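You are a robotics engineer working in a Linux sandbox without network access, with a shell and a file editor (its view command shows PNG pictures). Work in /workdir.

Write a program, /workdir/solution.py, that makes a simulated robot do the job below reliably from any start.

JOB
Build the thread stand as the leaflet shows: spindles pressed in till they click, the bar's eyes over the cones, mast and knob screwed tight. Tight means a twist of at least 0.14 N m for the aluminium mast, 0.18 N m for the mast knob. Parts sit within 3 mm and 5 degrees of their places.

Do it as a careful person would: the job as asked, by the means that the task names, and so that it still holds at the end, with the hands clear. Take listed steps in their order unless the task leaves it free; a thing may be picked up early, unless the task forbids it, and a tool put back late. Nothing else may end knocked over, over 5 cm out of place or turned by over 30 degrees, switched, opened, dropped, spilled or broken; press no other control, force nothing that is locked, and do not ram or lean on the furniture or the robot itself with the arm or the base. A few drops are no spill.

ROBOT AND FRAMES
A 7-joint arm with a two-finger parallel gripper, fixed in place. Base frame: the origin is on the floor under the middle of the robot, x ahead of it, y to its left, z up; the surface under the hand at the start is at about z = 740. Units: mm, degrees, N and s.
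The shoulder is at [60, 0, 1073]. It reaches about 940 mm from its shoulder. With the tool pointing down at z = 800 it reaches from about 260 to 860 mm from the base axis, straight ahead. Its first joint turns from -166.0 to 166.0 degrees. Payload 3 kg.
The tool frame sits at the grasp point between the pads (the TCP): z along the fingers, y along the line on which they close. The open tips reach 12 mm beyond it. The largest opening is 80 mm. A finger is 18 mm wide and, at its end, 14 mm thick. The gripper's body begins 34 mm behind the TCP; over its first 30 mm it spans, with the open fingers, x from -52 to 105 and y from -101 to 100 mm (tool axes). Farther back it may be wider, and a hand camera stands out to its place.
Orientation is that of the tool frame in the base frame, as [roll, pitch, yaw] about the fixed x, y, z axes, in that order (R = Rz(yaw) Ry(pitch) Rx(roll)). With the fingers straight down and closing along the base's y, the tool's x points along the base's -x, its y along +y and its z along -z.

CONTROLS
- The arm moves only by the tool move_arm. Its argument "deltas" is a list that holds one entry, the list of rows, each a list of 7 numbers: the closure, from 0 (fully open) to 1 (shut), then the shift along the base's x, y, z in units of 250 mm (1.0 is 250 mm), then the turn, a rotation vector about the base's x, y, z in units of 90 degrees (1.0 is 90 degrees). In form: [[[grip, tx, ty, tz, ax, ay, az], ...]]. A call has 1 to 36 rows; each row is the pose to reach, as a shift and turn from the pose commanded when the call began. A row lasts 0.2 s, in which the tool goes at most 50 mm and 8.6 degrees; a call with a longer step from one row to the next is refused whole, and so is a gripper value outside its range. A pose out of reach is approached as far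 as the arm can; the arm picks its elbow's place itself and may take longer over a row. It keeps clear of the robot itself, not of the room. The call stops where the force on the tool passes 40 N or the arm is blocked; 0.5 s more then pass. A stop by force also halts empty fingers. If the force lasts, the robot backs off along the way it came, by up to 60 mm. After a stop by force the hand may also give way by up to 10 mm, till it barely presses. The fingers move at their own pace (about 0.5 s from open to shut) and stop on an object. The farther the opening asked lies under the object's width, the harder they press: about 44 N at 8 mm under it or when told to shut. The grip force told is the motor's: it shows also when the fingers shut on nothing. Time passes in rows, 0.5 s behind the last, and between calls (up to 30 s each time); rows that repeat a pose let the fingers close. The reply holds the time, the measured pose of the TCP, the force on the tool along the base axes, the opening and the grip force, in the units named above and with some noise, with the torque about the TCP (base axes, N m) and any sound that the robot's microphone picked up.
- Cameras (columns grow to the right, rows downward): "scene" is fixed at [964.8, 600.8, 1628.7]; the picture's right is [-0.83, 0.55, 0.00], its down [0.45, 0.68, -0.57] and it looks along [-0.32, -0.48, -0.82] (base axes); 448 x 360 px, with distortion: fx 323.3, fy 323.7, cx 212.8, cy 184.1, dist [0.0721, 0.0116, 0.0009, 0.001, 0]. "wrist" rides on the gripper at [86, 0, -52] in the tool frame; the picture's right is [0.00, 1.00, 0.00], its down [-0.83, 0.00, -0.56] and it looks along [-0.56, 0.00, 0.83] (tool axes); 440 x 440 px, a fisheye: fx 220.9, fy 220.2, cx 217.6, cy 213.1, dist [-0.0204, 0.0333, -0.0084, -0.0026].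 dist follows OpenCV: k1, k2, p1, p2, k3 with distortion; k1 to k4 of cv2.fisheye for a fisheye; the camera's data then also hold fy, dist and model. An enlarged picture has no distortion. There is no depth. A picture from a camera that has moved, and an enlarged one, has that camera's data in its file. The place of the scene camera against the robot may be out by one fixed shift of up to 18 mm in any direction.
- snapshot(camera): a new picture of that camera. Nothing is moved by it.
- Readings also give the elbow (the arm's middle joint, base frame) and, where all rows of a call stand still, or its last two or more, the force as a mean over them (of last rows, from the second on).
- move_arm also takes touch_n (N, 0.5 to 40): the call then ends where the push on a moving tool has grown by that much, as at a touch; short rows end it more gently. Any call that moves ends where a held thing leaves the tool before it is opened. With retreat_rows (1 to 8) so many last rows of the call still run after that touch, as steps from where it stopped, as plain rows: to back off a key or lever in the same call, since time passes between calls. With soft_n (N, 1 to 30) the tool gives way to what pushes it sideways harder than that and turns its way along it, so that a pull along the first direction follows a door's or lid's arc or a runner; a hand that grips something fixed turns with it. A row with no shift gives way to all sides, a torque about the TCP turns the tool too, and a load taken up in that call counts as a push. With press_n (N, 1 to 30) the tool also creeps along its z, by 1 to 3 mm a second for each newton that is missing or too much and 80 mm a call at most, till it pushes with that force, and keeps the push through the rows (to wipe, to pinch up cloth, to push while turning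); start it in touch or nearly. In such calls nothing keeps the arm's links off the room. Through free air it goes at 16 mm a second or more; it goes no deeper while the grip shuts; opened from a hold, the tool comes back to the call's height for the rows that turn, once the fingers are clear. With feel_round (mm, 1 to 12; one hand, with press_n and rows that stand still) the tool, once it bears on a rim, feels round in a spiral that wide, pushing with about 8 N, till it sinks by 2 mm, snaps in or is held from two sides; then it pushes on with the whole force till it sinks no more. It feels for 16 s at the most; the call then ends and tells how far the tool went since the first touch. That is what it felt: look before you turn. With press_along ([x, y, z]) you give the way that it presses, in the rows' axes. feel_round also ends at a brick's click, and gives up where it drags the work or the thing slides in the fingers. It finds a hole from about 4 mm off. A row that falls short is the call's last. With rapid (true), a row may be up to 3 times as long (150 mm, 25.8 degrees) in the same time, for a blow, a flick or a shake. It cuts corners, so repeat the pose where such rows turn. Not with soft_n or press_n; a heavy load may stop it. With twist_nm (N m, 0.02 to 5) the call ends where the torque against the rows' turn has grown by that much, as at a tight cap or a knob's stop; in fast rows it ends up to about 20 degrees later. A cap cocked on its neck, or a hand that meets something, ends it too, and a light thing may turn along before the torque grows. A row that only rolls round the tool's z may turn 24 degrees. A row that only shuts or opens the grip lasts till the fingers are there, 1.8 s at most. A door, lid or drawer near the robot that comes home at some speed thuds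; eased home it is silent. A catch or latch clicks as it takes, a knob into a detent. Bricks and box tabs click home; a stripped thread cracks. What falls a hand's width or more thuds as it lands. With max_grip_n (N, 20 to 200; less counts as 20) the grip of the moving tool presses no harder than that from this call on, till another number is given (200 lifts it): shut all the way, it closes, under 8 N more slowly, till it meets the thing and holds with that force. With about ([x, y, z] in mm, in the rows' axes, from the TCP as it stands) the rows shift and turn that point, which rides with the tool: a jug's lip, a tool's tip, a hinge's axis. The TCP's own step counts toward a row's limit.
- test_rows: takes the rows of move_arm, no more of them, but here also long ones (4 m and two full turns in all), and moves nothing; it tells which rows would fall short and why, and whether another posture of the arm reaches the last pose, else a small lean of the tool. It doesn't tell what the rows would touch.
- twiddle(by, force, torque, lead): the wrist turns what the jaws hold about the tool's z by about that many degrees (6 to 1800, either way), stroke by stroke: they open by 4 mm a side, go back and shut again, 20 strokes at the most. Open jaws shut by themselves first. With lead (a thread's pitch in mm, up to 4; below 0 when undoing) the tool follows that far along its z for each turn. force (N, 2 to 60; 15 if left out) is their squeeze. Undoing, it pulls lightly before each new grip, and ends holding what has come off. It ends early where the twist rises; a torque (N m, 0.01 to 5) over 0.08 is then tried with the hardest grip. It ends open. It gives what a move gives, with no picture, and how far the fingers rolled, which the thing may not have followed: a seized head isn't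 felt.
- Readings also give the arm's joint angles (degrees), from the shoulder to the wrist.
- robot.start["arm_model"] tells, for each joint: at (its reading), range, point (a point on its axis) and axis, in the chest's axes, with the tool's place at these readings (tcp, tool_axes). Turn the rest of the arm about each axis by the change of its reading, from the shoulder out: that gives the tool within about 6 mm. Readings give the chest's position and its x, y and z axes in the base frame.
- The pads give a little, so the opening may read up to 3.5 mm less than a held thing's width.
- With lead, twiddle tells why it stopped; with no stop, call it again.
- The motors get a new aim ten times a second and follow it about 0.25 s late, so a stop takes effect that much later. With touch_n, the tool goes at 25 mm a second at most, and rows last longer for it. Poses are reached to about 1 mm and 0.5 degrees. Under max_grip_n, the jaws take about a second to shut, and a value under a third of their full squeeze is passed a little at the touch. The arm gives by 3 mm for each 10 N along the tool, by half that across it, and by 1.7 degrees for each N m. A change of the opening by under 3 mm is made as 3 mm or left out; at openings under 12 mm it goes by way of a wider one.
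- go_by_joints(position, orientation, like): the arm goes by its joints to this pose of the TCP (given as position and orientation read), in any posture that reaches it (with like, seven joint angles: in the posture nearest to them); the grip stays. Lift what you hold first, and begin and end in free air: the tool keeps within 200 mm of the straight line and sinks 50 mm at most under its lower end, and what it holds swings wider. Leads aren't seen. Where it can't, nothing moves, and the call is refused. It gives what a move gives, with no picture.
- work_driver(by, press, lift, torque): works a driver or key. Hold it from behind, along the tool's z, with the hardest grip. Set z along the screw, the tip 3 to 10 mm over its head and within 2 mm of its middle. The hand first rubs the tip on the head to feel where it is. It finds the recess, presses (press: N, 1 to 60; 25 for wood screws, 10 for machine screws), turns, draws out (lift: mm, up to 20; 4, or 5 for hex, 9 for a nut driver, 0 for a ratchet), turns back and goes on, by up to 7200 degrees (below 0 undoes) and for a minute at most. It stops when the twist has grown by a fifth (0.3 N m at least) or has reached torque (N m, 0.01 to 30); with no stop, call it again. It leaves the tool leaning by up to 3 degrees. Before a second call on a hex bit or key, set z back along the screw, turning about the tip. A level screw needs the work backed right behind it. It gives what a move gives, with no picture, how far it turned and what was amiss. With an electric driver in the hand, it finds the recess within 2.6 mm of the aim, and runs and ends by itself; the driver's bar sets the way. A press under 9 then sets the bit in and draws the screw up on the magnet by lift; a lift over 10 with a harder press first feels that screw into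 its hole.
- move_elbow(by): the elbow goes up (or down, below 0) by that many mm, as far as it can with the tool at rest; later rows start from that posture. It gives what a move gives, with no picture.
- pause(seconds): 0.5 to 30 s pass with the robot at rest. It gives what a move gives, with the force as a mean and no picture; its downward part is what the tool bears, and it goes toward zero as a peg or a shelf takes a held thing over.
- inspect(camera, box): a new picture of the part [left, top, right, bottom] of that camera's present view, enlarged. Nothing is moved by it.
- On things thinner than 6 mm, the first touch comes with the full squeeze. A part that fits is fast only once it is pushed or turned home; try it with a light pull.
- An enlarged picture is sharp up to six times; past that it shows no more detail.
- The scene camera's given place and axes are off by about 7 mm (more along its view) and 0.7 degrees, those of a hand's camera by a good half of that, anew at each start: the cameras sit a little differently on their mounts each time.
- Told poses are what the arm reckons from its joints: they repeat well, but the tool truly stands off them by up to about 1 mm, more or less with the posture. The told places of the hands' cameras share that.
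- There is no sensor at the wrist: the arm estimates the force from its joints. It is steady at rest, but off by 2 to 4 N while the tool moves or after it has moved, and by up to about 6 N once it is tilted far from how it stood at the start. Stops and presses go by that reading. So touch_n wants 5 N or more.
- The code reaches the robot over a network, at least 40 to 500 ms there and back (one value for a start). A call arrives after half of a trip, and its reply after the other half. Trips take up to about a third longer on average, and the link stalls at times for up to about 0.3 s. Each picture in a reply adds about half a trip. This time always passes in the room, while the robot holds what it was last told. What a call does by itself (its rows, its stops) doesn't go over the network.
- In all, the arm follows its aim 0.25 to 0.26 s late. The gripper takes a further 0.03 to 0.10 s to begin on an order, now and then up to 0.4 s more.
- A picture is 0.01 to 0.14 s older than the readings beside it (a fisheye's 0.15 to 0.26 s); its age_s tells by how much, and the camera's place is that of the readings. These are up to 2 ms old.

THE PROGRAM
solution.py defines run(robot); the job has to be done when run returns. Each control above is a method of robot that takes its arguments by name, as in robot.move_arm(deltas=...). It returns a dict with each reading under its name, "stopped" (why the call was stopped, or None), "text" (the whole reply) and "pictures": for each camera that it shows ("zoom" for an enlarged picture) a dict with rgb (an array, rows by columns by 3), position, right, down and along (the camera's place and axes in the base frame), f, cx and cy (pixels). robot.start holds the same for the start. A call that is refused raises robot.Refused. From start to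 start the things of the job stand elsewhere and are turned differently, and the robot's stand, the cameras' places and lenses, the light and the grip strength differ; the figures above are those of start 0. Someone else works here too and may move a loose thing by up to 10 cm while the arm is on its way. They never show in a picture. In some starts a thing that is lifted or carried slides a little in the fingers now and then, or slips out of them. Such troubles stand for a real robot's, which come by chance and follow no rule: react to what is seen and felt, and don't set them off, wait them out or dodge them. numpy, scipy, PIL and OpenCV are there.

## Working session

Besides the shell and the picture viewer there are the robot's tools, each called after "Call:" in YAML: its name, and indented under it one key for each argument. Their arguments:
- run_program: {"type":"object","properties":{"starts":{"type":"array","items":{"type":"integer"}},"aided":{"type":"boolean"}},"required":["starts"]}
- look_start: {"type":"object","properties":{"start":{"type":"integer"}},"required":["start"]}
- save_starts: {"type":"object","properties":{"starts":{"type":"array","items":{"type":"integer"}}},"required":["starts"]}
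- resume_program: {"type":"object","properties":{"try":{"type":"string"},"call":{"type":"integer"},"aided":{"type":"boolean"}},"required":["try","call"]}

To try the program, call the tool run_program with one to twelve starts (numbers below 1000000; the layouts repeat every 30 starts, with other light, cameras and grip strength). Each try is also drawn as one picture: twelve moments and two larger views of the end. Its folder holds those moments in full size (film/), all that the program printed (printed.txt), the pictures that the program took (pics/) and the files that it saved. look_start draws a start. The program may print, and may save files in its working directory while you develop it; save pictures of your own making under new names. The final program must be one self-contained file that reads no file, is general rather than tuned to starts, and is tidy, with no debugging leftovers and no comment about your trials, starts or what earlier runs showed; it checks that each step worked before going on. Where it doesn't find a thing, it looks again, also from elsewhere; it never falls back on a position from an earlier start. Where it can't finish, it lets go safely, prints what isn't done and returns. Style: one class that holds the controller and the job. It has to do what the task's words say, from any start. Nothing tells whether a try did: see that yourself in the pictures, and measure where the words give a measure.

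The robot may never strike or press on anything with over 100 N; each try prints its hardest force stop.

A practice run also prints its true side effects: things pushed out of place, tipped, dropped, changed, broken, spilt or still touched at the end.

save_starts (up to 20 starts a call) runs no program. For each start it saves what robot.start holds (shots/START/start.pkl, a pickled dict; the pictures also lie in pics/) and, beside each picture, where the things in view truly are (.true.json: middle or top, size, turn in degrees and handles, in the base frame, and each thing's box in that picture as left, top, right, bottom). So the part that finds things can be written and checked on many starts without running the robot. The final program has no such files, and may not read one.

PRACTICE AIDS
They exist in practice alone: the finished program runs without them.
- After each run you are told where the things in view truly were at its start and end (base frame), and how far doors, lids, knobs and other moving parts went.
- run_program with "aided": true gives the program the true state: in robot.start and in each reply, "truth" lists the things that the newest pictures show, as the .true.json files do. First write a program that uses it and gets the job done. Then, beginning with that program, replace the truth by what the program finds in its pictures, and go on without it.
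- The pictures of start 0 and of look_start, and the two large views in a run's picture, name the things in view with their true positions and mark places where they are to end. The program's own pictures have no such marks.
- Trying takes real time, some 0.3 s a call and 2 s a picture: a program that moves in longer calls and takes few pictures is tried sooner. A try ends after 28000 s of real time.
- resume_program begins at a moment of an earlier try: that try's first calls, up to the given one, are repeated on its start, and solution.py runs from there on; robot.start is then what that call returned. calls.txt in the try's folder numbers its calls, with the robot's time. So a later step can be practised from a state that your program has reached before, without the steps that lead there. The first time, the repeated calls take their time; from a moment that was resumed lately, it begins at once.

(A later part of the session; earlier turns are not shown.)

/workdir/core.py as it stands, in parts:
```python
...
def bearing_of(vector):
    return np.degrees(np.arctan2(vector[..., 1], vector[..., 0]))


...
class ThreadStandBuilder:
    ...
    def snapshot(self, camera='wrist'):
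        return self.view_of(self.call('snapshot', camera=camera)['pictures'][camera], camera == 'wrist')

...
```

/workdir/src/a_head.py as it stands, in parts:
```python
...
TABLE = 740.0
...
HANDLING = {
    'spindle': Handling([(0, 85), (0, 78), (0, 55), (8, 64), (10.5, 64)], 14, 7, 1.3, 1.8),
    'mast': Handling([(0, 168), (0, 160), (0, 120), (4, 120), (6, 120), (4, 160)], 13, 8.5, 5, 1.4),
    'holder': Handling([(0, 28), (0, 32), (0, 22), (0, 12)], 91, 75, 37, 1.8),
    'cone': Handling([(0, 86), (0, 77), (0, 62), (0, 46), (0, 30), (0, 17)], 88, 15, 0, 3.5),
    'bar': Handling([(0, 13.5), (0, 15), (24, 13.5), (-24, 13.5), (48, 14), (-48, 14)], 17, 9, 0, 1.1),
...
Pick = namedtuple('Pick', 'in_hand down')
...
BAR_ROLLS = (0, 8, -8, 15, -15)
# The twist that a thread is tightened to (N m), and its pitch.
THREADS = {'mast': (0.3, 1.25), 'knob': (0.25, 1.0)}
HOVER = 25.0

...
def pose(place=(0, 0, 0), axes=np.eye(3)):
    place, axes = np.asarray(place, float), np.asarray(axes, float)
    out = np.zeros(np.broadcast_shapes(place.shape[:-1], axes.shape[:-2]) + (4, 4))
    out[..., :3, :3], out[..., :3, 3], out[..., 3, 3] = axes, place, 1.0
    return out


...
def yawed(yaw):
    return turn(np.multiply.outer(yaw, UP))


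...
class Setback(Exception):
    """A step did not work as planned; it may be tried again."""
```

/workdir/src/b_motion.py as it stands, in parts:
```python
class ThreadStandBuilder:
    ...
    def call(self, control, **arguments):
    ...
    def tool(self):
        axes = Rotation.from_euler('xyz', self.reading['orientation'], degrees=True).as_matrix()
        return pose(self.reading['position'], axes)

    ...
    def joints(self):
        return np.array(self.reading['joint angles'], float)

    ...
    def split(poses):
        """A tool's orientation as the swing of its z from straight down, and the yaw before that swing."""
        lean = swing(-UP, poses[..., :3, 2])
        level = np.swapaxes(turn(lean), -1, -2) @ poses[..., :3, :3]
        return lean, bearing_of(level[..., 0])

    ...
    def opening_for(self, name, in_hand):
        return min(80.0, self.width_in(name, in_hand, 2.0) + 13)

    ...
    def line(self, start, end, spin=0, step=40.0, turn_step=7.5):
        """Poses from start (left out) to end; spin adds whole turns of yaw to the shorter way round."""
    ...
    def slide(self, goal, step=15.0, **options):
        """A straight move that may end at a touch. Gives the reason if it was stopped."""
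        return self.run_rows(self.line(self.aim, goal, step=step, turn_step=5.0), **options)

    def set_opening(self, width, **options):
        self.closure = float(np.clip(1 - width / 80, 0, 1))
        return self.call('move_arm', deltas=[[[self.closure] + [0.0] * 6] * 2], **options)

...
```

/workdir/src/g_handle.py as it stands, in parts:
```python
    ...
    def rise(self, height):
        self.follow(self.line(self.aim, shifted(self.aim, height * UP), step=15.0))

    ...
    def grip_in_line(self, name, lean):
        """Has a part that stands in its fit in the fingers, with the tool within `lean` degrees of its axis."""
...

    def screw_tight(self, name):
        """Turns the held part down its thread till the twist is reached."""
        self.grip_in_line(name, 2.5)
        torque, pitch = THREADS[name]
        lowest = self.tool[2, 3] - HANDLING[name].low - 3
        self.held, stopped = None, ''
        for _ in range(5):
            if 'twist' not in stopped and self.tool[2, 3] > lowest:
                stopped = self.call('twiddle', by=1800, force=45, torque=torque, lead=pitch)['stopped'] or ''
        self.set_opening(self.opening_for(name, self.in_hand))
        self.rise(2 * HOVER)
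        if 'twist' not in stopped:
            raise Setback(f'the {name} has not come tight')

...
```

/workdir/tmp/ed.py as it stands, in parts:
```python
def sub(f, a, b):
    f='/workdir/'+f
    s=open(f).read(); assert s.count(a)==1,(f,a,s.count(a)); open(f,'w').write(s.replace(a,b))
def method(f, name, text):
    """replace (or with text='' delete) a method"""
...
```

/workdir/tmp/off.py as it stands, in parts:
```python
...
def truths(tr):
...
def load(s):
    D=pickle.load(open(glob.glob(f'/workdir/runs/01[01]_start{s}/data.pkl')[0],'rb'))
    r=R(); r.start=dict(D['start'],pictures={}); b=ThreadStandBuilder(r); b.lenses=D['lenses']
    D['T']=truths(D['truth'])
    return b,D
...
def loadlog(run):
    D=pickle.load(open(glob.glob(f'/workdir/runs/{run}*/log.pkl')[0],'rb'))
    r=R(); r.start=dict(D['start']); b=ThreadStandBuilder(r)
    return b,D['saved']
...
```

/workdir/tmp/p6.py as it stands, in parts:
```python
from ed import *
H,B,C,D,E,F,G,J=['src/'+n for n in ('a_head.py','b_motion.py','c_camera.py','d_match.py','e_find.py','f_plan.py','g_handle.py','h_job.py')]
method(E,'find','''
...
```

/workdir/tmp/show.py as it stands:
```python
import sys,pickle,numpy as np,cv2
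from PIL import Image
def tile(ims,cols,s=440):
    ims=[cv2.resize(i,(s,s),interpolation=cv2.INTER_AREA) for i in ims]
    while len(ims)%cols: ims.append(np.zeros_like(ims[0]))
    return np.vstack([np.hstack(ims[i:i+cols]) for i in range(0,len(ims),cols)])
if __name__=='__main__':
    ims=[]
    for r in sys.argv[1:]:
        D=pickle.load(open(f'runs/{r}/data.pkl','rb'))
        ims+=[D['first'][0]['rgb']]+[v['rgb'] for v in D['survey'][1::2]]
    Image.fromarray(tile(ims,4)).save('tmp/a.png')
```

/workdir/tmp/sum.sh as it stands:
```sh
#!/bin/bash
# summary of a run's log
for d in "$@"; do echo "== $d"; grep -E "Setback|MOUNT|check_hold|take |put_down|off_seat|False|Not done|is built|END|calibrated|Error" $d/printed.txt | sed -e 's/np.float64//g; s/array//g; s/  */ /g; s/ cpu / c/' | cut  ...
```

```bash
cd /workdir && W=210 tmp/sum.sh runs/016_start6 | grep -v check_hold | head -60; W=200 tmp/sum.sh runs/016_start19 runs/016_start12 | grep -E "==|Setback|put_down|take (red|blue|knob)|cone shift|off_seat bar"; grep -n -B6 -A3 "stops so far" runs/016_start12/printed.txt | head -24 | cut -c1-330
```

```text
== runs/016_start6
Setback: the foot does not show where it was.
Setback: the foot does not show where it was.
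[113s c26] calibrated [ 3.48 2.97 -6.37 -0.2 -0.15 -0.09] at [509.56 564.63 757.5 ] tilt 0.0 yaw 56.5 err [ 0.56 -0.37 0.5 ] true yaw 57.0
[127s c46] take blue cone point [ 0. -0. 17.] tilt 115.0 tool [540.1 394.64 764.74] lean (([ 0.49, 22.07, -0. ]), (154.7822869979406))
[161s c46] put_down blue cone [548.38 221.94 766.61]
[185s c55] take blue cone point [-0. -0. 86.] tilt 48.0 tool [513.71 142.89 758.84] lean (([ 42.02, -21.29, 0. ]), (62.95002174972246))
[213s c56] put_down blue cone [475.01 99.7 740.22]
[254s c64] MOUNT first spindle
[265s c65] take first spindle point [ 0. -0. 85.] tilt 0.0 tool [331.66 693.75 832.89] lean (([ 0., 0., -0.]), (-69.45817436422215))
[296s c67] MOUNT second spindle
[304s c68] take second spindle point [ 0. -0. 85.] tilt 0.0 tool [289.45 736.45 832.61] lean (([-0., -0., 0.]), (-174.54876283836245))
[333s c69] MOUNT mast
[342s c71] take mast point [ 0. -0. 168.] tilt 12.0 tool [238.17 787.08 916.21] lean (([11.95, 1.15, -0. ]), (-84.51471677071457))
[371s c73] take mast point [ 0. -0. 168.] tilt 0.0 tool [509.76 564.19 935.69] lean (([ 0., -0., 0.]), (-108.3841688573252))
[498s c74] off_seat mast ((0.9304192148415064), (0.00011459665254114654))
[498s c74] MOUNT first holder
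[507s c75] take first holder point [ 0. -0. 28.] tilt 0.0 tool [699.68 262.83 773.96] lean (([13.54, 3.83, -0. ]), (-74.8664498795035))
[550s c77] off_seat first holder ((0.9566465700820108), (0.00011459665254114654))
[550s c77] MOUNT second holder
[558s c78] take second holder point [ 0. -0. 28.] tilt 0.0 tool [671.82 369.22 776.33] lean (([ 0., 0., -0.]), (-79.91722920432517))
[602s c81] off_seat second holder ((0.5812370778119464), (0.00011459665254114654))
[602s c81] MOUNT red cone
[610s c82] take red cone point [ 0. -0. 86.] tilt 0.0 tool [600.62 307.03 825.9 ] lean (([ 0., 0., -0.]), (-164.80261324559174))
[655s c85] off_seat red cone ((1.331125333361075), (0.00011459665254114654))
[655s c85] MOUNT blue cone
[666s c86] take blue cone point [ 0. -0. 86.] tilt 0.0 tool [474.87 100.94 826.24] lean (([ 0., 0., -0.]), (146.4454965125644))
Setback: no clear way.
[681s c89] MOUNT blue cone
Setback: no clear way.
[684s c91] MOUNT blue cone
Setback: no clear way.
[687s c94] MOUNT blue cone
Setback: no clear way.
[690s c96] MOUNT blue cone
Setback: no clear way.
[694s c99] MOUNT blue cone
Setback: no clear way.
[697s c104] put_down blue cone [475. 100. 740.]
Not done: blue cone, bar, knob.
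[724s c104] END
== runs/016_start19
[75s c34] take blue cone point [ 0. -0. 86.] tilt 90.0 tool [485.98 361.41 759.57] lean (([-3.83, -6. , 0. ]), (-167.2467793828699))
[99s c34] put_down blue cone [100.07 499.95 739.75]
[111s c36] check_hold blue cone shift [-2. -0.27 0.15] turn [ 0. -0.45 0.1 ] score 0.26 at [100.49 500.38 815.35] tilt 0.7 yaw -36.3 err [ 0.49 0.38 -1.65] true yaw -153.0
[500s c56] take red cone point [-0. -0. 86.] tilt 48.0 tool [617.54 78.59 759.13] lean (([ 39.68, -24.47, 0. ]), (52.302448125716616))
[537s c59] check_hold red cone shift [-0. 0. 0.] turn [0. 0. 0.] score 0.3 at [577.93 447.93 937.52] tilt 0.0 yaw -53.4 err [-0.07 -1.07 0.52] true yaw -154.0
[572s c61] take blue cone point [ 0. -0. 86.] tilt 0.0 tool [ 99.96 498.88 825.94] lean (([-0., 0., 0.]), (18.62301196642006))
[599s c63] check_hold blue cone shift [0. 0. 0.] turn [0. 0. 0.] score 0.67 at [462.61 455.27 938.62] tilt 0.2 yaw -33.6 err [-0.39 0.27 -0.38] true yaw 154.0
[673s c68] off_seat bar ((0.6416564132920879), (0.10071809875420001))
[682s c70] take knob point [ 0. -0. 15.] tilt 0.0 tool [345.68 601.55 763.08] lean (([-0., 0., 0.]), (-164.67668821603428))
== runs/016_start12
[416s c41] take red cone point [ 0. -0. 86.] tilt 0.0 tool [734.77 336.99 833.29] lean (([ 0., 0., -0.]), (-149.9881814439906))
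[435s c43] check_hold red cone shift [0. 0. 0.] turn [0. 0. 0.] score 0.55 at [449.74 434.88 938.76] tilt 0.1 yaw 127.8 err [-0.26 -0.12 -0.24] true yaw 6.0
[466s c46] take blue cone point [ 0. -0. 86.] tilt 0.0 tool [624.44 200.51 825.61] lean (([ 0., -0., 0.]), (120.06269970535736))
[487s c47] check_hold blue cone shift [0. 0. 0.] turn [0. 0. 0.] score 0.49 at [443.7 550.37 937.85] tilt 0.1 yaw -117.0 err [-0.3 0.37 -1.15] true yaw 161.0
[555s c51] off_seat bar ((0.8340035682077712), (0.2309740645944629))
[564s c54] take knob point [ 0. -0. 17.5] tilt 48.0 tool [199.82 621.45 762.23] lean (([-11.09, 12.94, 0. ]), (-143.44777484776364))
[600s c57] take knob point [ 0. -0. 15.] tilt 0.0 tool [447.42 492.51 966.17] lean (([ 0., -0., 0.]), (157.433465720552))
Setback: no clear way.
[624s c66] take knob point [ 0. -0. 15.] tilt 0.0 tool [447.42 492.51 965.75] lean (([ 0., -0., 0.]), (137.433465720552))
118-  #68 inspect
119-       seen 0.52 1 [-0.03 -0.33 -0.25] [-0.05  0.28 -0.  ]
120-[140s cpu 29] check_hold second spindle shift [0. 0. 0.] turn [0. 0. 0.] score 0.72 at [443.28 551.13 847.34] tilt 0.2 yaw -22.0 err [ 0.28 -0.87 -0.66] true yaw 113.0
121-[140s cpu 29] lower second spindle [444.57 550.3  841.86] (array([ 0., -0.,  0.]), np.float64(-22.23347049601781)) foot at [447.28 492.4  757.5 ] tilt 0.0 yaw 92.8 err [ 0.28 -0.6   0.5 ] true yaw 93.0
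122-  #69 move_arm  p[444.9, 550.6, 861.1] d[0.3 0.3 0.5] F[-0.6, -1.3, 1.7] T[0.02, 0.1, -0.04] w11.6 g28.8
123-  #70 move_arm {'touch_n': 10} p[445.2, 550.4, 841.7] d[0.6 0.1 3.8] F[-1.1, -1.3, 7.1] T[-0.08, 0.25, -0.11] w11.6 g29.3
124:  #71 move_arm {'touch_n': 29} p[445.8, 550.2, 826.5] d[0. 0. 0.] F[-1.7, -7.5, 2.9] T[0.28, 0.31, -0.09] w11.6 g29.1 heard: snap stops so far: 1, the hardest at 60 N stopped in row 15: the force on the tool passed its limit at 60 N (the readings are from after the stop); the commanded pose is now the measured one
125:  #72 move_arm  p[445.7, 550.0, 826.5] d[-0.1 -0.2  0. ] F[0.19, -2.11, 0.52] T[0.25, 0.15, -0.09] w24.7 g0.1 stops so far: 1, the hardest at 60 N
126:  #73 move_arm  p[446.1, 551.3, 875.2] d[ 0.3  1.1 -1.3] F[0.2, -1.5, -1.9] T[0.11, 0.14, -0.24] w24.7 g0.1 stops so far: 1, the hardest at 60 N
127-[153s cpu 29] MOUNT mast
128:  #74 move_arm  p[265.8, 700.5, 1032.7] d[-0.1  0.8 -0.5] F[1.4, -1.2, -0.7] T[0.25, 0.15, -0.11] w24.7 g0.1 stops so far: 1, the hardest at 60 N
129-  #75 inspect
130-[156s cpu 29] refine mast True [0.44] at [183.43 723.69 836.75] tilt 0.0 yaw 125.4 err [-5.57  1.69 -7.25] true yaw 126.0
131:  #76 move_arm  p[164.3, 648.5, 1025.8] d[ 1.1  0.4 -0.1] F[1.9, -3.0, 0.2] T[0.44, 0.32, -0.1] w24.7 g0.2 stops so far: 1, the hardest at 60 N
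132-  #77 inspect
133-[161s cpu 30] refine mast True [0.38, 0.48] at [189.76 721.86 843.99] tilt 0.0 yaw 125.4 err [ 0.76 -0.14 -0.01] true yaw 126.0
134-[161s cpu 30] take mast point [  0.  -0. 168.] tilt 0.0 tool [189.76 721.86 915.99] lean (array([-0.,  0.,  0.]), np.float64(-104.629142706631))
135:  #78 move_arm  p[164.3, 648.5, 1025.8] d[ 0.8  0.3 -0.1] F[1.88, -3.06, 0.17] T[0.45, 0.32, -0.11] w36.6 g0.0 stops so far: 1, the hardest at 60 N
136:  #79 move_arm  p[189.8, 722.0, 965.6] d[ 0.   0.1 -0.4] F[-0.6, -1.6, 2.7] T[0.18, -0.07, -0.12] w36.6 g0.1 stops so far: 1, the hardest at 60 N
137:  #80 move_elbow {'by': 150} p[189.8, 722.0, 965.7] d[ 0.   0.1 -0.2] F[-0.6, -1.6, 2.7] T[0.17, -0.07, -0.12] w36.6 g0.1 out of reach, approached as far as the arm can: row 1 stops so far: 1, the hardest at 60 N
138-  #81 inspect
139-[166s cpu 30] refine mast True [0.37, 0.47, 0.42] at [189.85 721.8  844.16] tilt 0.0 yaw 125.4 err [ 0.85 -0.2   0.16] true yaw 126.0
140:  #82 move_arm  p[189.9, 721.9, 956.3] d[0.  0.1 0.1] F[-0.5, -1.4, 0.7] T[0.22, 0.11, -0.03] w36.6 g0.0 stops so far: 1, the hardest at 60 N
141:  #83 move_arm {'touch_n': 10} p[189.8, 722.1, 916.0] d[-0.1  0.3 -0.2] F[0.1, -1.6, 1.9] T[0.1, 0.1, 0.02] w36.6 g0.1 stops so far: 1, the hardest at 60 N
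```

View /workdir/runs/016_start6/film.png

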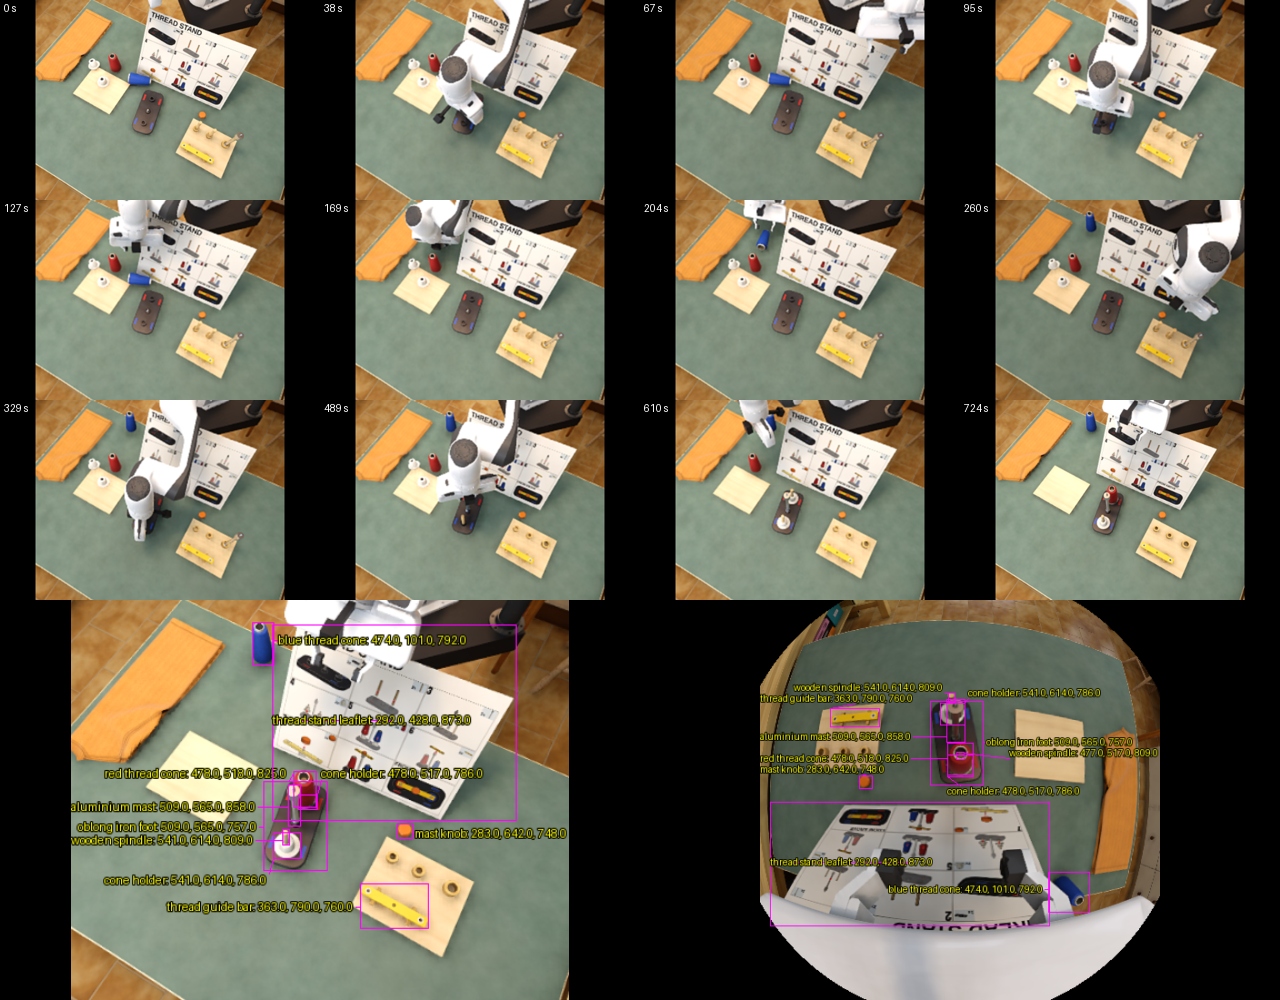

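```bash
cd /workdir/tmp && cat > yaws.py <<'EOF'
from off import *
for run in sys.argv[1:]:
    b,S=loadlog(run); line=[]; last=None
    for e in S:
        T=truths(e['truth'])
        if 'bar' in T and T['bar']['centre'][2]>900:
            cur=(T['bar']['yaw'],T['bar']['centre'][2])
            line.append(f"#{e['n']}{e['what'][0]}{e['name'][0]}:{cur[0]:.0f}/{cur[1]:.0f}")
    print(run,'foot %.1f'%(bearing_of(S[-1]['things']['foot'][:3,0])),' '.join(line))
EOF
python3 yaws.py 016_start12 016_start19 015_start0 015_start1 015_start5 014_start7 014_start8; grep -A40 "MOUNT knob" ../runs/016_start12/printed.txt | tail -22 | cut -c1-250
```

```text
016_start12 foot 92.4 #221rf:93/984 #223hb:93/984 #229rb:92/941 #231rb:92/941 #233rk:92/941 #235rk:92/941 #239rk:92/941 #248hk:92/941 #258rk:92/941 #260rk:92/941 #273rk:97/941 #275rk:97/941
016_start19 foot 176.5 #244rf:176/984 #246hb:176/984 #252rb:177/941 #254rb:177/941 #256rk:177/941 #258rk:177/941 #261rk:177/941 #268rf:177/941 #269hk:177/941 #278rk:180/941 #280rk:180/941
015_start0 foot 110.8 #217rf:111/983 #219hb:111/983 #225rb:111/941 #227rb:111/941 #229rk:111/941 #231rk:111/941 #234rk:111/941 #241rf:111/941 #242hk:111/941 #259rk:111/941 #261rk:111/941
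015_start1 foot -22.3 #237rf:158/983 #239hb:158/983 #245rb:157/941 #247rb:157/941 #249rk:157/941 #251rk:157/941 #254rk:157/941 #261rf:157/941 #262hk:157/941 #271rk:157/941 #273rk:157/941
015_start5 foot 167.4 #221rf:167/983 #223hb:167/983 #229rb:167/941 #231rb:167/941 #233rk:167/941 #235rk:167/941 #239rk:167/941 #247rf:167/941 #248hk:167/941 #257rk:167/941 #259rk:167/941
014_start7 foot -125.1 #228rf:-125/981 #230hb:-125/981 #232rf:-123/983 #234hb:-123/983 #240rb:-125/941 #242rb:-125/941 #244rk:-125/941 #246rk:-125/941 #250rk:-125/941 #258rf:-125/941 #259hk:-125/941 #268rk:-125/941 #270rk:-125/941
  #262 move_arm  p[447.7, 492.2, 1015.7] d[ 0.3 -0.3 -0.1] F[0.3, 0.0, -0.9] T[0.07, 0.21, -0.03] w43.4 g0.1 stops so far: 1, the hardest at 60 N
  #263 move_elbow {'by': 150} p[447.6, 492.3, 1015.7] d[ 0.1 -0.1 -0. ] F[0.2, -0.1, -1.0] T[0.07, 0.21, -0.04] w43.4 g0.1 out of reach, approached as far as the arm can: row 1 stops so far: 1, the hardest at 60 N
  #264 move_arm  p[447.7, 492.5, 1005.7] d[ 0.3 -0.  -0.1] F[-2.5, -1.6, -0.1] T[0.21, -0.12, -0.12] w43.4 g0.0 stops so far: 1, the hardest at 60 N
  #265 move_arm {'touch_n': 10} p[447.2, 492.8, 965.8] d[-0.2  0.3  0. ] F[-0.4, -1.1, 1.2] T[0.2, 0.18, -0.07] w43.4 g0.0 stops so far: 1, the hardest at 60 N
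  #266 move_arm  p[447.1, 492.6, 965.9] d[-0.3  0.   0.1] F[-1.11, -1.33, 1.33] T[0.2, 0.11, -0.08] w29.1 g29.0 stops so far: 1, the hardest at 60 N
  #267 twiddle {'by': 1800, 'force': 45, 'torque': 0.25, 'lead': 1.0} p[446.4, 493.0, 964.1] d[0. 0. 0.] F[-1.27, 0.01, 0.75] T[-0.07, -0.15, -0.16] w45.1 g0.0 stops so far: 1, the hardest at 60 N fingers rolled: 940.0 strokes: 6
  #268 twiddle {'by': 1800, 'force': 45, 'torque': 0.25, 'lead': 1.0} p[446.9, 492.2, 961.6] d[0. 0. 0.] F[0.41, -0.65, 0.19] T[0.09, 0.18, -0.12] w45.1 g0.0 stops so far: 1, the hardest at 60 N fingers rolled: 900.0 strokes: 6
  #269 twiddle {'by': 1800, 'force': 45, 'torque': 0.25, 'lead': 1.0} p[447.0, 493.2, 960.9] d[0. 0. 0.] F[-0.7, -0.1, -1.89] T[0.09, 0.19, -0.13] w45.6 g0.1 stops so far: 1, the hardest at 60 N fingers rolled: 308.0 strokes: 4 stopped: the twist at 
  #270 move_arm  p[447.0, 493.2, 960.9] d[0. 0. 0.] F[-0.68, -0.11, -1.93] T[0.09, 0.17, -0.13] w42.5 g0.0 stops so far: 1, the hardest at 60 N
  #271 move_arm  p[446.7, 492.9, 1010.5] d[-0.3 -0.3 -0.4] F[-1.0, -1.2, -0.2] T[0.16, 0.04, -0.19] w42.5 g0.0 stops so far: 1, the hardest at 60 N
  #272 move_arm  p[409.7, 482.2, 1083.8] d[-0.4 -0.3 -0.2] F[0.0, -2.3, -0.4] T[0.28, 0.27, -0.24] w42.5 g0.0 stops so far: 1, the hardest at 60 N
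  #273 inspect
[805s cpu 67] refine knob True [0.83] at [447.19 492.7  952.9 ] tilt 0.0 yaw 0.3 err [ 0.19 -0.3  -0.1 ] true yaw -126.0
  #274 move_arm  p[457.6, 455.8, 1084.0] d[0.4 0.4 0.1] F[0.2, -0.9, -0.3] T[0.03, 0.11, -0.13] w42.5 g0.2 stops so far: 1, the hardest at 60 N
  #275 inspect
[810s cpu 68] refine knob True [0.83, 0.71] at [446.96 492.6  953.33] tilt 0.0 yaw 0.4 err [-0.04 -0.4   0.33] true yaw -126.0
[810s cpu 68] off_seat knob (np.float64(0.5719585270236303), np.float64(0.00011459665254114654))
  #276 move_arm  p[422.7, 447.8, 1093.3] d[-0.3  0.4  0.2] F[-0.5, -0.8, 1.2] T[0.24, 0.09, -0.15] w42.5 g0.2 stops so far: 1, the hardest at 60 N
  #277 move_arm  p[402.0, 442.4, 1098.5] d[ 0.  -0.1 -0.3] F[0.0, -0.5, 0.6] T[0.09, 0.25, 0.06] w42.5 g0.1 stops so far: 1, the hardest at 60 N
  #278 inspect
The thread stand is built.
[817s cpu 68] ENDTraceback (most recent call last):
  File "/workdir/tmp/yaws.py", line 8, in <module>
    line.append(f"#{e['n']}{e['what'][0]}{e['name'][0]}:{cur[0]:.0f}/{cur[1]:.0f}")
                                          ~~~~~~~~~^^^
TypeError: 'NoneType' object is not subscriptable
```

```bash
cd /workdir/tmp && cat > yaws.py <<'EOF'
from off import *
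for run in sys.argv[1:]:
    b,S=loadlog(run); line=[]; last=None
    for e in S:
        T=truths(e['truth'])
        if 'mast' in T and abs(T['mast']['centre'][2]-858)<1.5:
            cur=tuple(round(T[k]['yaw']) if k in T and (k!='bar' or T[k]['centre'][2]==941) else None for k in('foot','mast','bar'))
            if cur!=last and None not in cur[:2]: line.append(f"#{e['n']}{cur}"); last=cur
    print(run,' '.join(line))
EOF
python3 yaws.py 016_start12 016_start19 015_start0 015_start1 015_start5 014_start7 014_start8; grep -h twiddle ../runs/01[456]*/printed.txt | sed -e 's/d\[0. 0. 0.\]//; s/stops so far: 1, the hardest at 60 N//; s/.by.: 1800, //' | cut -c1-230
```

```text
016_start12 #98(93, 102, None) #229(93, 102, 92) #273(93, 107, 97)
016_start19 #115(176, 96, None) #252(176, 96, 177) #278(176, 99, 180)
015_start0 #95(111, 71, None) #225(111, 71, 111)
015_start1 #100(-22, 98, None) #245(-22, 98, 157)
015_start5 #89(167, 113, None) #229(167, 113, 167)
014_start7 #104(-125, 130, None) #240(-125, 130, -125)
014_start8 #102(-1, 48, None) #237(-1, 48, -2) #286(-1, 48, -1)
  #99 twiddle {'force': 20, 'torque': 0.3, 'lead': 1.25} p[542.2, 425.8, 932.9]  F[0.53, -1.8, 0.19] T[0.19, 0.12, 0.24] w37.1 g0.2 fingers rolled: 1100.0 strokes: 7
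  #100 twiddle {'force': 20, 'torque': 0.3, 'lead': 1.25} p[542.0, 425.9, 931.7]  F[0.42, -1.84, 0.77] T[0.03, 0.18, 0.13] w36.0 g0.1 fingers rolled: 555.0 strokes: 6 stopped: the twist at the wrist rose to the torque asked for
  #262 twiddle {'force': 20, 'torque': 0.25, 'lead': 1.0} p[542.0, 425.8, 967.3]  F[0.6, -1.12, 0.46] T[0.11, -0.03, 0.12] w45.5 g0.0 fingers rolled: 1050.0 strokes: 7
  #263 twiddle {'force': 20, 'torque': 0.25, 'lead': 1.0} p[542.5, 425.7, 966.3]  F[0.99, -0.12, 0.18] T[0.02, 0.05, 0.15] w44.4 g0.1 fingers rolled: 890.0 strokes: 6
  #264 twiddle {'force': 20, 'torque': 0.25, 'lead': 1.0} p[541.8, 426.4, 964.2]  F[0.19, -0.92, -0.57] T[0.15, 0.07, 0.2] w44.7 g0.1 fingers rolled: 364.0 strokes: 5 stopped: the twist at the wrist rose to the torque asked for
  #97 twiddle {'force': 20, 'torque': 0.3, 'lead': 1.25} p[696.0, -59.4, 933.6]  F[0.22, -0.76, -0.2] T[-0.13, -0.14, 0.11] w37.6 g0.1 fingers rolled: 1060.0 strokes: 7
  #98 twiddle {'force': 20, 'torque': 0.3, 'lead': 1.25} p[695.5, -59.5, 932.4]  F[0.46, -1.01, -0.91] T[0.06, -0.01, -0.04] w36.9 g0.0 fingers rolled: 374.0 strokes: 5 stopped: the twist at the wrist rose to the torque asked for
  #280 twiddle {'force': 20, 'torque': 0.25, 'lead': 1.0} p[695.2, -60.2, 964.7]  F[0.95, -1.17, -0.49] T[0.17, 0.0, -0.05] w44.5 g0.0 fingers rolled: 1140.0 strokes: 7
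  #281 twiddle {'force': 20, 'torque': 0.25, 'lead': 1.0} p[695.7, -59.1, 961.9]  F[-0.89, -0.44, 1.49] T[0.01, -0.1, -0.09] w44.5 g0.1 fingers rolled: 880.0 strokes: 6
  #282 twiddle {'force': 20, 'torque': 0.25, 'lead': 1.0} p[695.9, -59.3, 961.4]  F[0.58, 0.46, 0.23] T[-0.13, -0.02, 0.0] w44.8 g0.0 fingers rolled: 135.0 strokes: 3 stopped: the twist at the wrist rose to the torque asked for
  #90 twiddle {'force': 20, 'torque': 0.3, 'lead': 1.25} p[786.5, 141.6, 932.8]  F[0.15, -0.41, -1.41] T[0.04, 0.03, 0.07] w38.2 g0.0 fingers rolled: 1020.0 strokes: 7
  #91 twiddle {'force': 20, 'torque': 0.3, 'lead': 1.25} p[786.7, 141.5, 932.9]  F[0.26, 0.7, -0.86] T[-0.18, 0.15, 0.17] w37.8 g0.1 fingers rolled: 730.0 strokes: 8 stopped: the twist at the wrist rose to the torque asked for
  #253 twiddle {'force': 20, 'torque': 0.25, 'lead': 1.0} p[786.5, 141.9, 963.9]  F[-0.21, 0.22, -1.01] T[-0.08, -0.09, 0.03] w44.6 g0.0 fingers rolled: 940.0 strokes: 6
  #254 twiddle {'force': 20, 'torque': 0.25, 'lead': 1.0} p[785.4, 141.7, 961.6]  F[-0.05, -0.47, -0.17] T[0.09, -0.02, 0.04] w44.6 g0.2 fingers rolled: 900.0 strokes: 6
  #255 twiddle {'force': 20, 'torque': 0.25, 'lead': 1.0} p[786.3, 141.5, 960.1]  F[-0.19, 0.48, -0.52] T[-0.21, -0.1, 0.01] w44.6 g0.1 fingers rolled: 311.0 strokes: 4 stopped: the twist at the wrist rose to the torque asked for
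  #91 twiddle {'force': 20, 'torque': 0.3, 'lead': 1.25} p[600.1, 522.0, 932.4]  F[-0.44, 1.36, -0.35] T[-0.1, -0.07, 0.05] w37.5 g0.1 fingers rolled: 1200.0 strokes: 7
  #92 twiddle {'force': 20, 'torque': 0.3, 'lead': 1.25} p[600.1, 521.8, 932.2]  F[-1.0, 1.0, 0.08] T[-0.01, -0.34, 0.0] w37.0 g0.0 fingers rolled: 890.0 strokes: 6
  #93 twiddle {'force': 20, 'torque': 0.3, 'lead': 1.25} p[599.8, 521.9, 931.3]  F[1.02, -0.12, -0.08] T[0.03, 0.17, 0.06] w36.8 g0.1 fingers rolled: 890.0 strokes: 6
  #94 twiddle {'force': 20, 'torque': 0.3, 'lead': 1.25} p[599.5, 522.3, 931.3]  F[1.3, 1.17, 0.65] T[-0.07, 0.04, 0.03] w37.8 g0.0 fingers rolled: 900.0 strokes: 6
  #95 twiddle {'force': 20, 'torque': 0.3, 'lead': 1.25} p[600.1, 521.4, 931.4]  F[0.42, 0.37, 1.46] T[0.18, -0.02, 0.07] w37.8 g0.0 fingers rolled: 900.0 strokes: 6
  #109 twiddle {'force': 20, 'torque': 0.3, 'lead': 1.25} p[600.2, 521.6, 931.7]  F[0.35, 0.97, 1.04] T[-0.02, 0.03, 0.11] w37.2 g0.2 fingers rolled: 114.0 strokes: 5 stopped: the twist at the wrist rose to the torque asked for
  #265 twiddle {'force': 20, 'torque': 0.25, 'lead': 1.0} p[599.6, 521.6, 963.9]  F[0.47, 1.21, -0.11] T[-0.03, 0.08, 0.07] w45.8 g0.0 fingers rolled: 940.0 strokes: 6
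  #266 twiddle {'force': 20, 'torque': 0.25, 'lead': 1.0} p[600.2, 521.3, 961.7]  F[0.01, 0.64, 0.42] T[-0.02, 0.07, 0.21] w44.8 g0.0 fingers rolled: 900.0 strokes: 6
  #267 twiddle {'force': 20, 'torque': 0.25, 'lead': 1.0} p[599.4, 520.9, 961.0]  F[0.62, 1.49, 0.52] T[0.09, 0.01, 0.03] w44.8 g0.0 fingers rolled: 286.0 strokes: 4 stopped: the twist at the wrist rose to the torque asked for
  #84 twiddle {'force': 20, 'torque': 0.3, 'lead': 1.25} p[567.2, 484.5, 933.8]  F[0.2, 0.25, -1.61] T[0.02, 0.02, -0.16] w36.8 g0.1 fingers rolled: 960.0 strokes: 6
  #85 twiddle {'force': 20, 'torque': 0.3, 'lead': 1.25} p[566.7, 483.9, 932.6]  F[-0.32, -1.52, -0.28] T[0.13, -0.02, -0.08] w36.4 g0.0 fingers rolled: 586.0 strokes: 6 stopped: the twist at the wrist rose to the torque asked for
  #251 twiddle {'force': 20, 'torque': 0.25, 'lead': 1.0} p[567.1, 484.1, 962.6]  F[0.05, -0.19, 0.73] T[0.05, 0.03, -0.1] w44.8 g0.0 fingers rolled: 1130.0 strokes: 7
  #252 twiddle {'force': 20, 'torque': 0.25, 'lead': 1.0} p[566.5, 485.0, 959.9]  F[0.75, 0.39, -0.25] T[0.01, 0.03, -0.08] w44.8 g0.1 fingers rolled: 890.0 strokes: 6
  #253 twiddle {'force': 20, 'torque': 0.25, 'lead': 1.0} p[567.2, 484.3, 959.2]  F[0.19, -0.79, 0.97] T[0.04, 0.08, -0.15] w44.8 g0.0 fingers rolled: 135.0 strokes: 3 stopped: the twist at the wrist rose to the torque asked for
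  #93 twiddle {'force': 45, 'torque': 0.3, 'lead': 1.25} p[446.1, 493.7, 933.5]  F[-0.22, -0.12, -0.81] T[0.04, 0.12, -0.12] w36.0 g0.0  fingers rolled: 1030.0 strokes: 7
  #94 twiddle {'force': 45, 'torque': 0.3, 'lead': 1.25} p[446.4, 492.9, 931.7]  F[0.46, -0.95, -0.97] T[0.13, 0.07, -0.21] w36.2 g0.1  fingers rolled: 422.0 strokes: 5 stopped: the twist at the wrist rose to the torque asked for
  #267 twiddle {'force': 45, 'torque': 0.25, 'lead': 1.0} p[446.4, 493.0, 964.1]  F[-1.27, 0.01, 0.75] T[-0.07, -0.15, -0.16] w45.1 g0.0  fingers rolled: 940.0 strokes: 6
  #268 twiddle {'force': 45, 'torque': 0.25, 'lead': 1.0} p[446.9, 492.2, 961.6]  F[0.41, -0.65, 0.19] T[0.09, 0.18, -0.12] w45.1 g0.0  fingers rolled: 900.0 strokes: 6
  #269 twiddle {'force': 45, 'torque': 0.25, 'lead': 1.0} p[447.0, 493.2, 960.9]  F[-0.7, -0.1, -1.89] T[0.09, 0.19, -0.13] w45.6 g0.1  fingers rolled: 308.0 strokes: 4 stopped: the twist at the wrist rose to the torque asked for
  #110 twiddle {'force': 45, 'torque': 0.3, 'lead': 1.25} p[519.9, 452.2, 933.3]  F[0.45, -0.17, 0.04] T[0.09, 0.12, 0.01] w37.3 g0.1 fingers rolled: 1060.0 strokes: 7
  #111 twiddle {'force': 45, 'torque': 0.3, 'lead': 1.25} p[519.8, 452.5, 932.7]  F[1.9, 0.74, -1.51] T[0.0, 0.39, -0.02] w37.0 g0.1 fingers rolled: 396.0 strokes: 5 stopped: the twist at the wrist rose to the torque asked for
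  #272 twiddle {'force': 45, 'torque': 0.25, 'lead': 1.0} p[519.9, 451.9, 964.5]  F[0.86, 1.56, 0.07] T[-0.01, 0.37, -0.01] w44.6 g0.0 fingers rolled: 950.0 strokes: 6
  #273 twiddle {'force': 45, 'torque': 0.25, 'lead': 1.0} p[519.5, 452.4, 962.6]  F[1.91, -0.23, -0.4] T[0.11, 0.36, 0.14] w44.6 g0.0 fingers rolled: 900.0 strokes: 6
  #274 twiddle {'force': 45, 'torque': 0.25, 'lead': 1.0} p[519.5, 452.0, 962.4]  F[-0.09, 0.68, -0.94] T[0.07, 0.23, -0.01] w44.6 g0.1 fingers rolled: 286.0 strokes: 4 stopped: the twist at the wrist rose to the torque asked for
  #173 twiddle {'force': 45, 'torque': 0.3, 'lead': 1.25} p[509.6, 564.8, 933.7]  F[-1.67, -0.07, -0.3] T[-0.05, -0.28, -0.12] w37.1 g0.0 fingers rolled: 1040.0 strokes: 7
  #174 twiddle {'force': 45, 'torque': 0.3, 'lead': 1.25} p[509.4, 565.7, 932.2]  F[0.99, -0.15, -2.2] T[0.01, 0.3, 0.01] w36.2 g0.2 fingers rolled: 432.0 strokes: 5 stopped: the twist at the wrist rose to the torque asked for
```

```bash
cd /workdir && cp solution.py tmp/solution_job.py && sed -n 108,114p runs/016_start19/calls.txt | cut -c1-200 && cat > solution.py <<'EOF'
import numpy as np
def run(robot):
    def truth():
        return {t['name'].split()[-1]: t['yaw'] for t in robot.snapshot(camera='scene')['truth'] if t['name'] in ('aluminium mast','mast knob','thread guide bar','oblong iron foot')}
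    def turn(deg, grip=1.0):
        r = robot.move_arm(deltas=[[[grip,0,0,0,0,0,deg/90]]*4])
        return r
    r=turn(0); r=turn(0); y0=r['orientation'][2]; print(r['text'], truth())
    cmd=0
    for i,d in enumerate([-1]*8+[1]*26+[-1.5]*24):
        cmd+=d; r=turn(d)
        print(cmd, round(r['orientation'][2]-y0,1), r['wrist_torque'][2], truth() if i%3==2 else '', r['stopped'] or '', [l for l in r['text'].splitlines() if 'heard' in l] or '')
EOF
```

```text
108 250.0 s move_arm
109 252.7 s move_arm
110 317.3 s twiddle
111 362.9 s twiddle
112 364.0 s move_arm
113 366.5 s move_arm
114 368.9 s move_arm
```

Call:
resume_program:
  try: "016_start19"
  call: 111
  aided: true

```text
start 19: the program ran to its end; ended at 459 s after 80 calls; force stops 0; side effects: cone mast is still touched; picture: runs/017_start19/film.png
truly, at the start (base frame, mm): oblong iron foot middle [520.0, 453.0, 757.0], turned 177.0 degrees; cone holder middle [810.0, 221.0, 764.0], turned -78.0 degrees; red thread cone middle [637.0, 106.0, 762.0], turned -35.0 degrees; cone holder middle [675.0, 359.0, 763.0], turned 157.0 degrees; blue thread cone middle [519.0, 370.0, 763.0], turned 105.0 degrees; thread guide bar middle [370.0, 646.0, 760.0], turned 129.0 degrees; wooden spindle middle [328.0, 555.0, 800.0], turned 129.0 degrees; wooden spindle middle [290.0, 601.0, 800.0], turned 129.0 degrees; aluminium mast middle [245.0, 657.0, 844.0], turned 129.0 degrees; mast knob middle [346.0, 602.0, 756.0], turned -89.0 degrees; thread stand leaflet middle [348.0, 253.0, 873.0], turned 134.0 degrees
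truly, at the end (base frame, mm): oblong iron foot middle [520.0, 453.0, 757.0], turned 176.0 degrees; cone holder middle [810.0, 221.0, 764.0], turned -78.0 degrees; red thread cone middle [637.0, 106.0, 762.0], turned -35.0 degrees; cone holder middle [675.0, 359.0, 763.0], turned 157.0 degrees; blue thread cone middle [100.0, 499.0, 792.0], turned -153.0 degrees; thread guide bar middle [370.0, 646.0, 760.0], turned 129.0 degrees; wooden spindle middle [578.0, 449.0, 809.0], turned 102.0 degrees; wooden spindle middle [462.0, 456.0, 809.0], turned 113.0 degrees; aluminium mast middle [520.0, 453.0, 858.0], turned 95.0 degrees; mast knob middle [346.0, 602.0, 756.0], turned -89.0 degrees; thread stand leaflet middle [348.0, 253.0, 873.0], turned 134.0 degrees; mast board middle [319.0, 637.0, 754.0], turned 129.0 degrees; cone board middle [722.0, 248.0, 744.0], turned 141.0 degrees
]
mean force: [1.88, 0.75, -1.5]
wrist_torque: [0.01, 0.41, -0.02]
gripper_width: 22.8
finger_force: 38.2
joint angles: [32.9, 26.0, 12.8, 104.5, -7.3, 50.3, -61.6]
elbow: [226.8, 130.0, 1322.1]
joints allow a turn about the tool's z of: [210.0, -170.0]
chest position: [-0.1, -0.0, 1073.1]
chest axes: [[1.0, 0.0, 0.0], [0.0, 1.0, 0.0], [0.0, 0.0, 1.0]] {'foot': 176.0, 'bar': 129.0, 'mast': 96.0, 'knob': -89.0}
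-1 -0.6 0.19   
-2 -1.3 0.43   
-3 -2.1 0.49 {'foot': 176.0, 'bar': 129.0, 'mast': 95.0, 'knob': -89.0}  
-4 -3.4 0.43   
-5 -4.3 0.42   
-6 -5.5 0.38 {'foot': 176.0, 'bar': 129.0, 'mast': 95.0, 'knob': -89.0}  
-7 -6.4 0.33   
-8 -7.2 0.36   
-7 -7.2 0.01 {'foot': 176.0, 'bar': 129.0, 'mast': 95.0, 'knob': -89.0}  
-6 -6.4 -0.14   
-5 -5.4 -0.12   
-4 -4.3 -0.08 {'foot': 176.0, 'bar': 129.0, 'mast': 96.0, 'knob': -89.0}  
-3 -3.4 -0.05   
-2 -2.2 -0.01   
-1 -1.4 -0.16 {'foot': 176.0, 'bar': 129.0, 'mast': 96.0, 'knob': -89.0}  
0 -0.4 -0.23   
1 0.4 -0.23   
2 1.5 -0.25 {'foot': 176.0, 'bar': 129.0, 'mast': 98.0, 'knob': -89.0}  
3 2.6 -0.22   
4 3.6 -0.19   
5 4.4 -0.19 {'foot': 176.0, 'bar': 129.0, 'mast': 101.0, 'knob': -89.0}  
6 5.4 -0.18   
7 6.5 -0.18   
8 7.6 -0.18 {'foot': 176.0, 'bar': 129.0, 'mast': 104.0, 'knob': -89.0}  
9 8.4 -0.16   
10 9.7 -0.07   
11 10.4 -0.09 {'foot': 176.0, 'bar': 129.0, 'mast': 106.0, 'knob': -89.0}  
12 11.6 -0.04   
13 12.4 -0.04   
14 13.7 -0.03 {'foot': 176.0, 'bar': 129.0, 'mast': 110.0, 'knob': -89.0}  
15 14.5 -0.02   
16 15.7 -0.03   
17 16.6 -0.06 {'foot': 176.0, 'bar': 129.0, 'mast': 113.0, 'knob': -89.0}  
18 17.8 -0.09   
16.5 16.4 0.11   
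15.0 15.1 0.06 {'foot': 176.0, 'bar': 129.0, 'mast': 111.0, 'knob': -89.0}  
13.5 13.7 0.1   
12.0 12.3 0.12   
10.5 10.6 0.21 {'foot': 176.0, 'bar': 129.0, 'mast': 107.0, 'knob': -89.0}  
9.0 9.4 0.2   
7.5 7.8 0.21   
6.0 6.2 0.23 {'foot': 176.0, 'bar': 129.0, 'mast': 102.0, 'knob': -89.0}  
4.5 4.7 0.28   
3.0 3.4 0.28   
1.5 1.8 0.24 {'foot': 176.0, 'bar': 129.0, 'mast': 98.0, 'knob': -89.0}  
0.0 0.4 0.19   
-1.5 -1.0 0.33   
-3.0 -2.2 0.39 {'foot': 176.0, 'bar': 129.0, 'mast': 95.0, 'knob': -89.0}  
-4.5 -3.6 0.53   
-6.0 -5.5 0.43   
-7.5 -6.9 0.41 {'foot': 176.0, 'bar': 129.0, 'mast': 95.0, 'knob': -89.0}  
-9.0 -8.3 0.32   
-10.5 -9.9 0.44   
-12.0 -11.6 0.37 {'foot': 176.0, 'bar': 129.0, 'mast': 95.0, 'knob': -89.0}  
-13.5 -12.9 0.37   
-15.0 -14.4 0.29   
-16.5 -16.0 0.29 {'foot': 176.0, 'bar': 129.0, 'mast': 95.0, 'knob': -89.0}  
-18.0 -17.7 0.27
```

```bash
cd /workdir && cat > tmp/p7.py <<'EOF'
from ed import *
H,B,C,D,E,F,G,J=['src/'+n for n in ('a_head.py','b_motion.py','c_camera.py','d_match.py','e_find.py','f_plan.py','g_handle.py','h_job.py')]
sub(H,'''# The twist that a thread is tightened to (N m), and its pitch.
THREADS = {'mast': (0.3, 1.25), 'knob': (0.25, 1.0)}
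''','''# The twist that counts as tight (N m), and the thread's pitch.
THREADS = {'mast': (0.14, 1.25), 'knob': (0.18, 1.0)}
''')
method(G,'screw_tight','''
    def roll(self, angle):
        """Turns the tool about its z. Gives the twist that it then feels against such a turn."""
        self.slide(self.aim @ pose(axes=yawed(angle)), twist_nm=0.6)
        return -np.dot(self.reading['wrist_torque'], self.tool[:3, 2])

    def last_turn(self, name):
        """Grips a thread's head and turns it on in small steps till it is well tight. Gives the most twist felt."""
        self.roll(min(0.0, 45 - self.joints[6]))
        idle = np.mean([self.roll(2.0) for _ in range(4)][1:])
        self.set_opening(0)
        most, turned = 0.0, 0.0
        while most < THREADS[name][0] + 0.18 and turned < 45:
            step = 3.0 if most < 0.08 else 1.2
            most, turned = max(most, self.roll(step) - idle), turned + step
        self.set_opening(self.opening_for(name, self.in_hand))
        return most

    def screw_tight(self, name):
        """Runs a part down its thread with a light grip, then tightens it."""
        self.grip_in_line(name, 2.5)
        tight, pitch = THREADS[name]
        lowest = self.tool[2, 3] - HANDLING[name].low - 3
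        self.held, twist = None, 0.0
        for count in range(6):
            if twist < tight + 0.03 and self.tool[2, 3] > lowest:
                stopped = self.call('twiddle', by=1800, force=20, torque=0.08, lead=pitch)['stopped']
                twist = self.last_turn(name) if stopped or count > 1 else 0.0
        self.rise(2 * HOVER)
        if twist < tight + 0.03:
            raise Setback(f'the {name} has not come tight')
''')
EOF
cd tmp && python3 p7.py && cd .. && cat > exp/res.py <<'EOF'


def resumed(robot, run, n, cls=None):
    """A Job restored from a run's log as it was at its last record before call n."""
    import glob
    D = pickle.load(open(glob.glob(f'/workdir/runs/{run}*/log.pkl')[0], 'rb'))
    now = robot.start
    class Proxy:
        start = D['start']
        def __getattr__(self, k): return getattr(robot, k)
    b = (cls or Job)(Proxy())
    e = [e for e in D['saved'] if e['n'] <= n][-1]
    b.things = dict(e['things']); b.camera_error = e['error'].copy(); b.held = e['held']; b.in_hand = e['in_hand']; b.built = list(e['built'])
    b.picked = e.get('picked') and Pick(*e['picked']); b.misses = e.get('misses', 0)
    b.floor = TABLE; b.calibrated = True; b.n = n
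    surveys = [s['views'] for s in D['saved'] if s['what'] == 'survey' and s['n'] <= n]
    b.first_overviews, b.overviews = surveys[0], surveys[-1]
    b.reading = now; b.aim = b.tool
    b.closure = 1.0 if now['finger_force'] > 5 else float(np.clip(1 - now['gripper_width'] / 80, 0, 1))
    return b
def yaws(b):
    return {t['name'].split()[-1]: t['yaw'] for t in b.robot.snapshot(camera='scene')['truth'] if t['name'] in ('aluminium mast', 'mast knob', 'thread guide bar', 'oblong iron foot')}
EOF
cat > exp/x.py <<'EOF'
def run(robot):
    b = resumed(robot, '016_start19', 273); b.held = None; b.verbose = False
    roll = b.roll
    def logged(a):
        t = roll(a); print(f'roll {a:.1f} yaw {b.reading["orientation"][2]} twist {t:.2f} w{b.opening}', yaws(b) if b.closure == 1 else ''); return t
    b.roll = logged
    print(yaws(b))
    r = b.call('twiddle', by=1800, force=20, torque=0.08, lead=1.0); print(r['stopped'], r['text'][-60:], yaws(b), b.joints)
    print('most', b.last_turn('knob'), yaws(b))
    print('most', b.last_turn('knob'), yaws(b))
    b.set_opening(0)
    for i in range(12): b.roll(-2.0)
EOF
./build.sh exp/job.py exp/res.py exp/x.py
```

```text
(no output)
```

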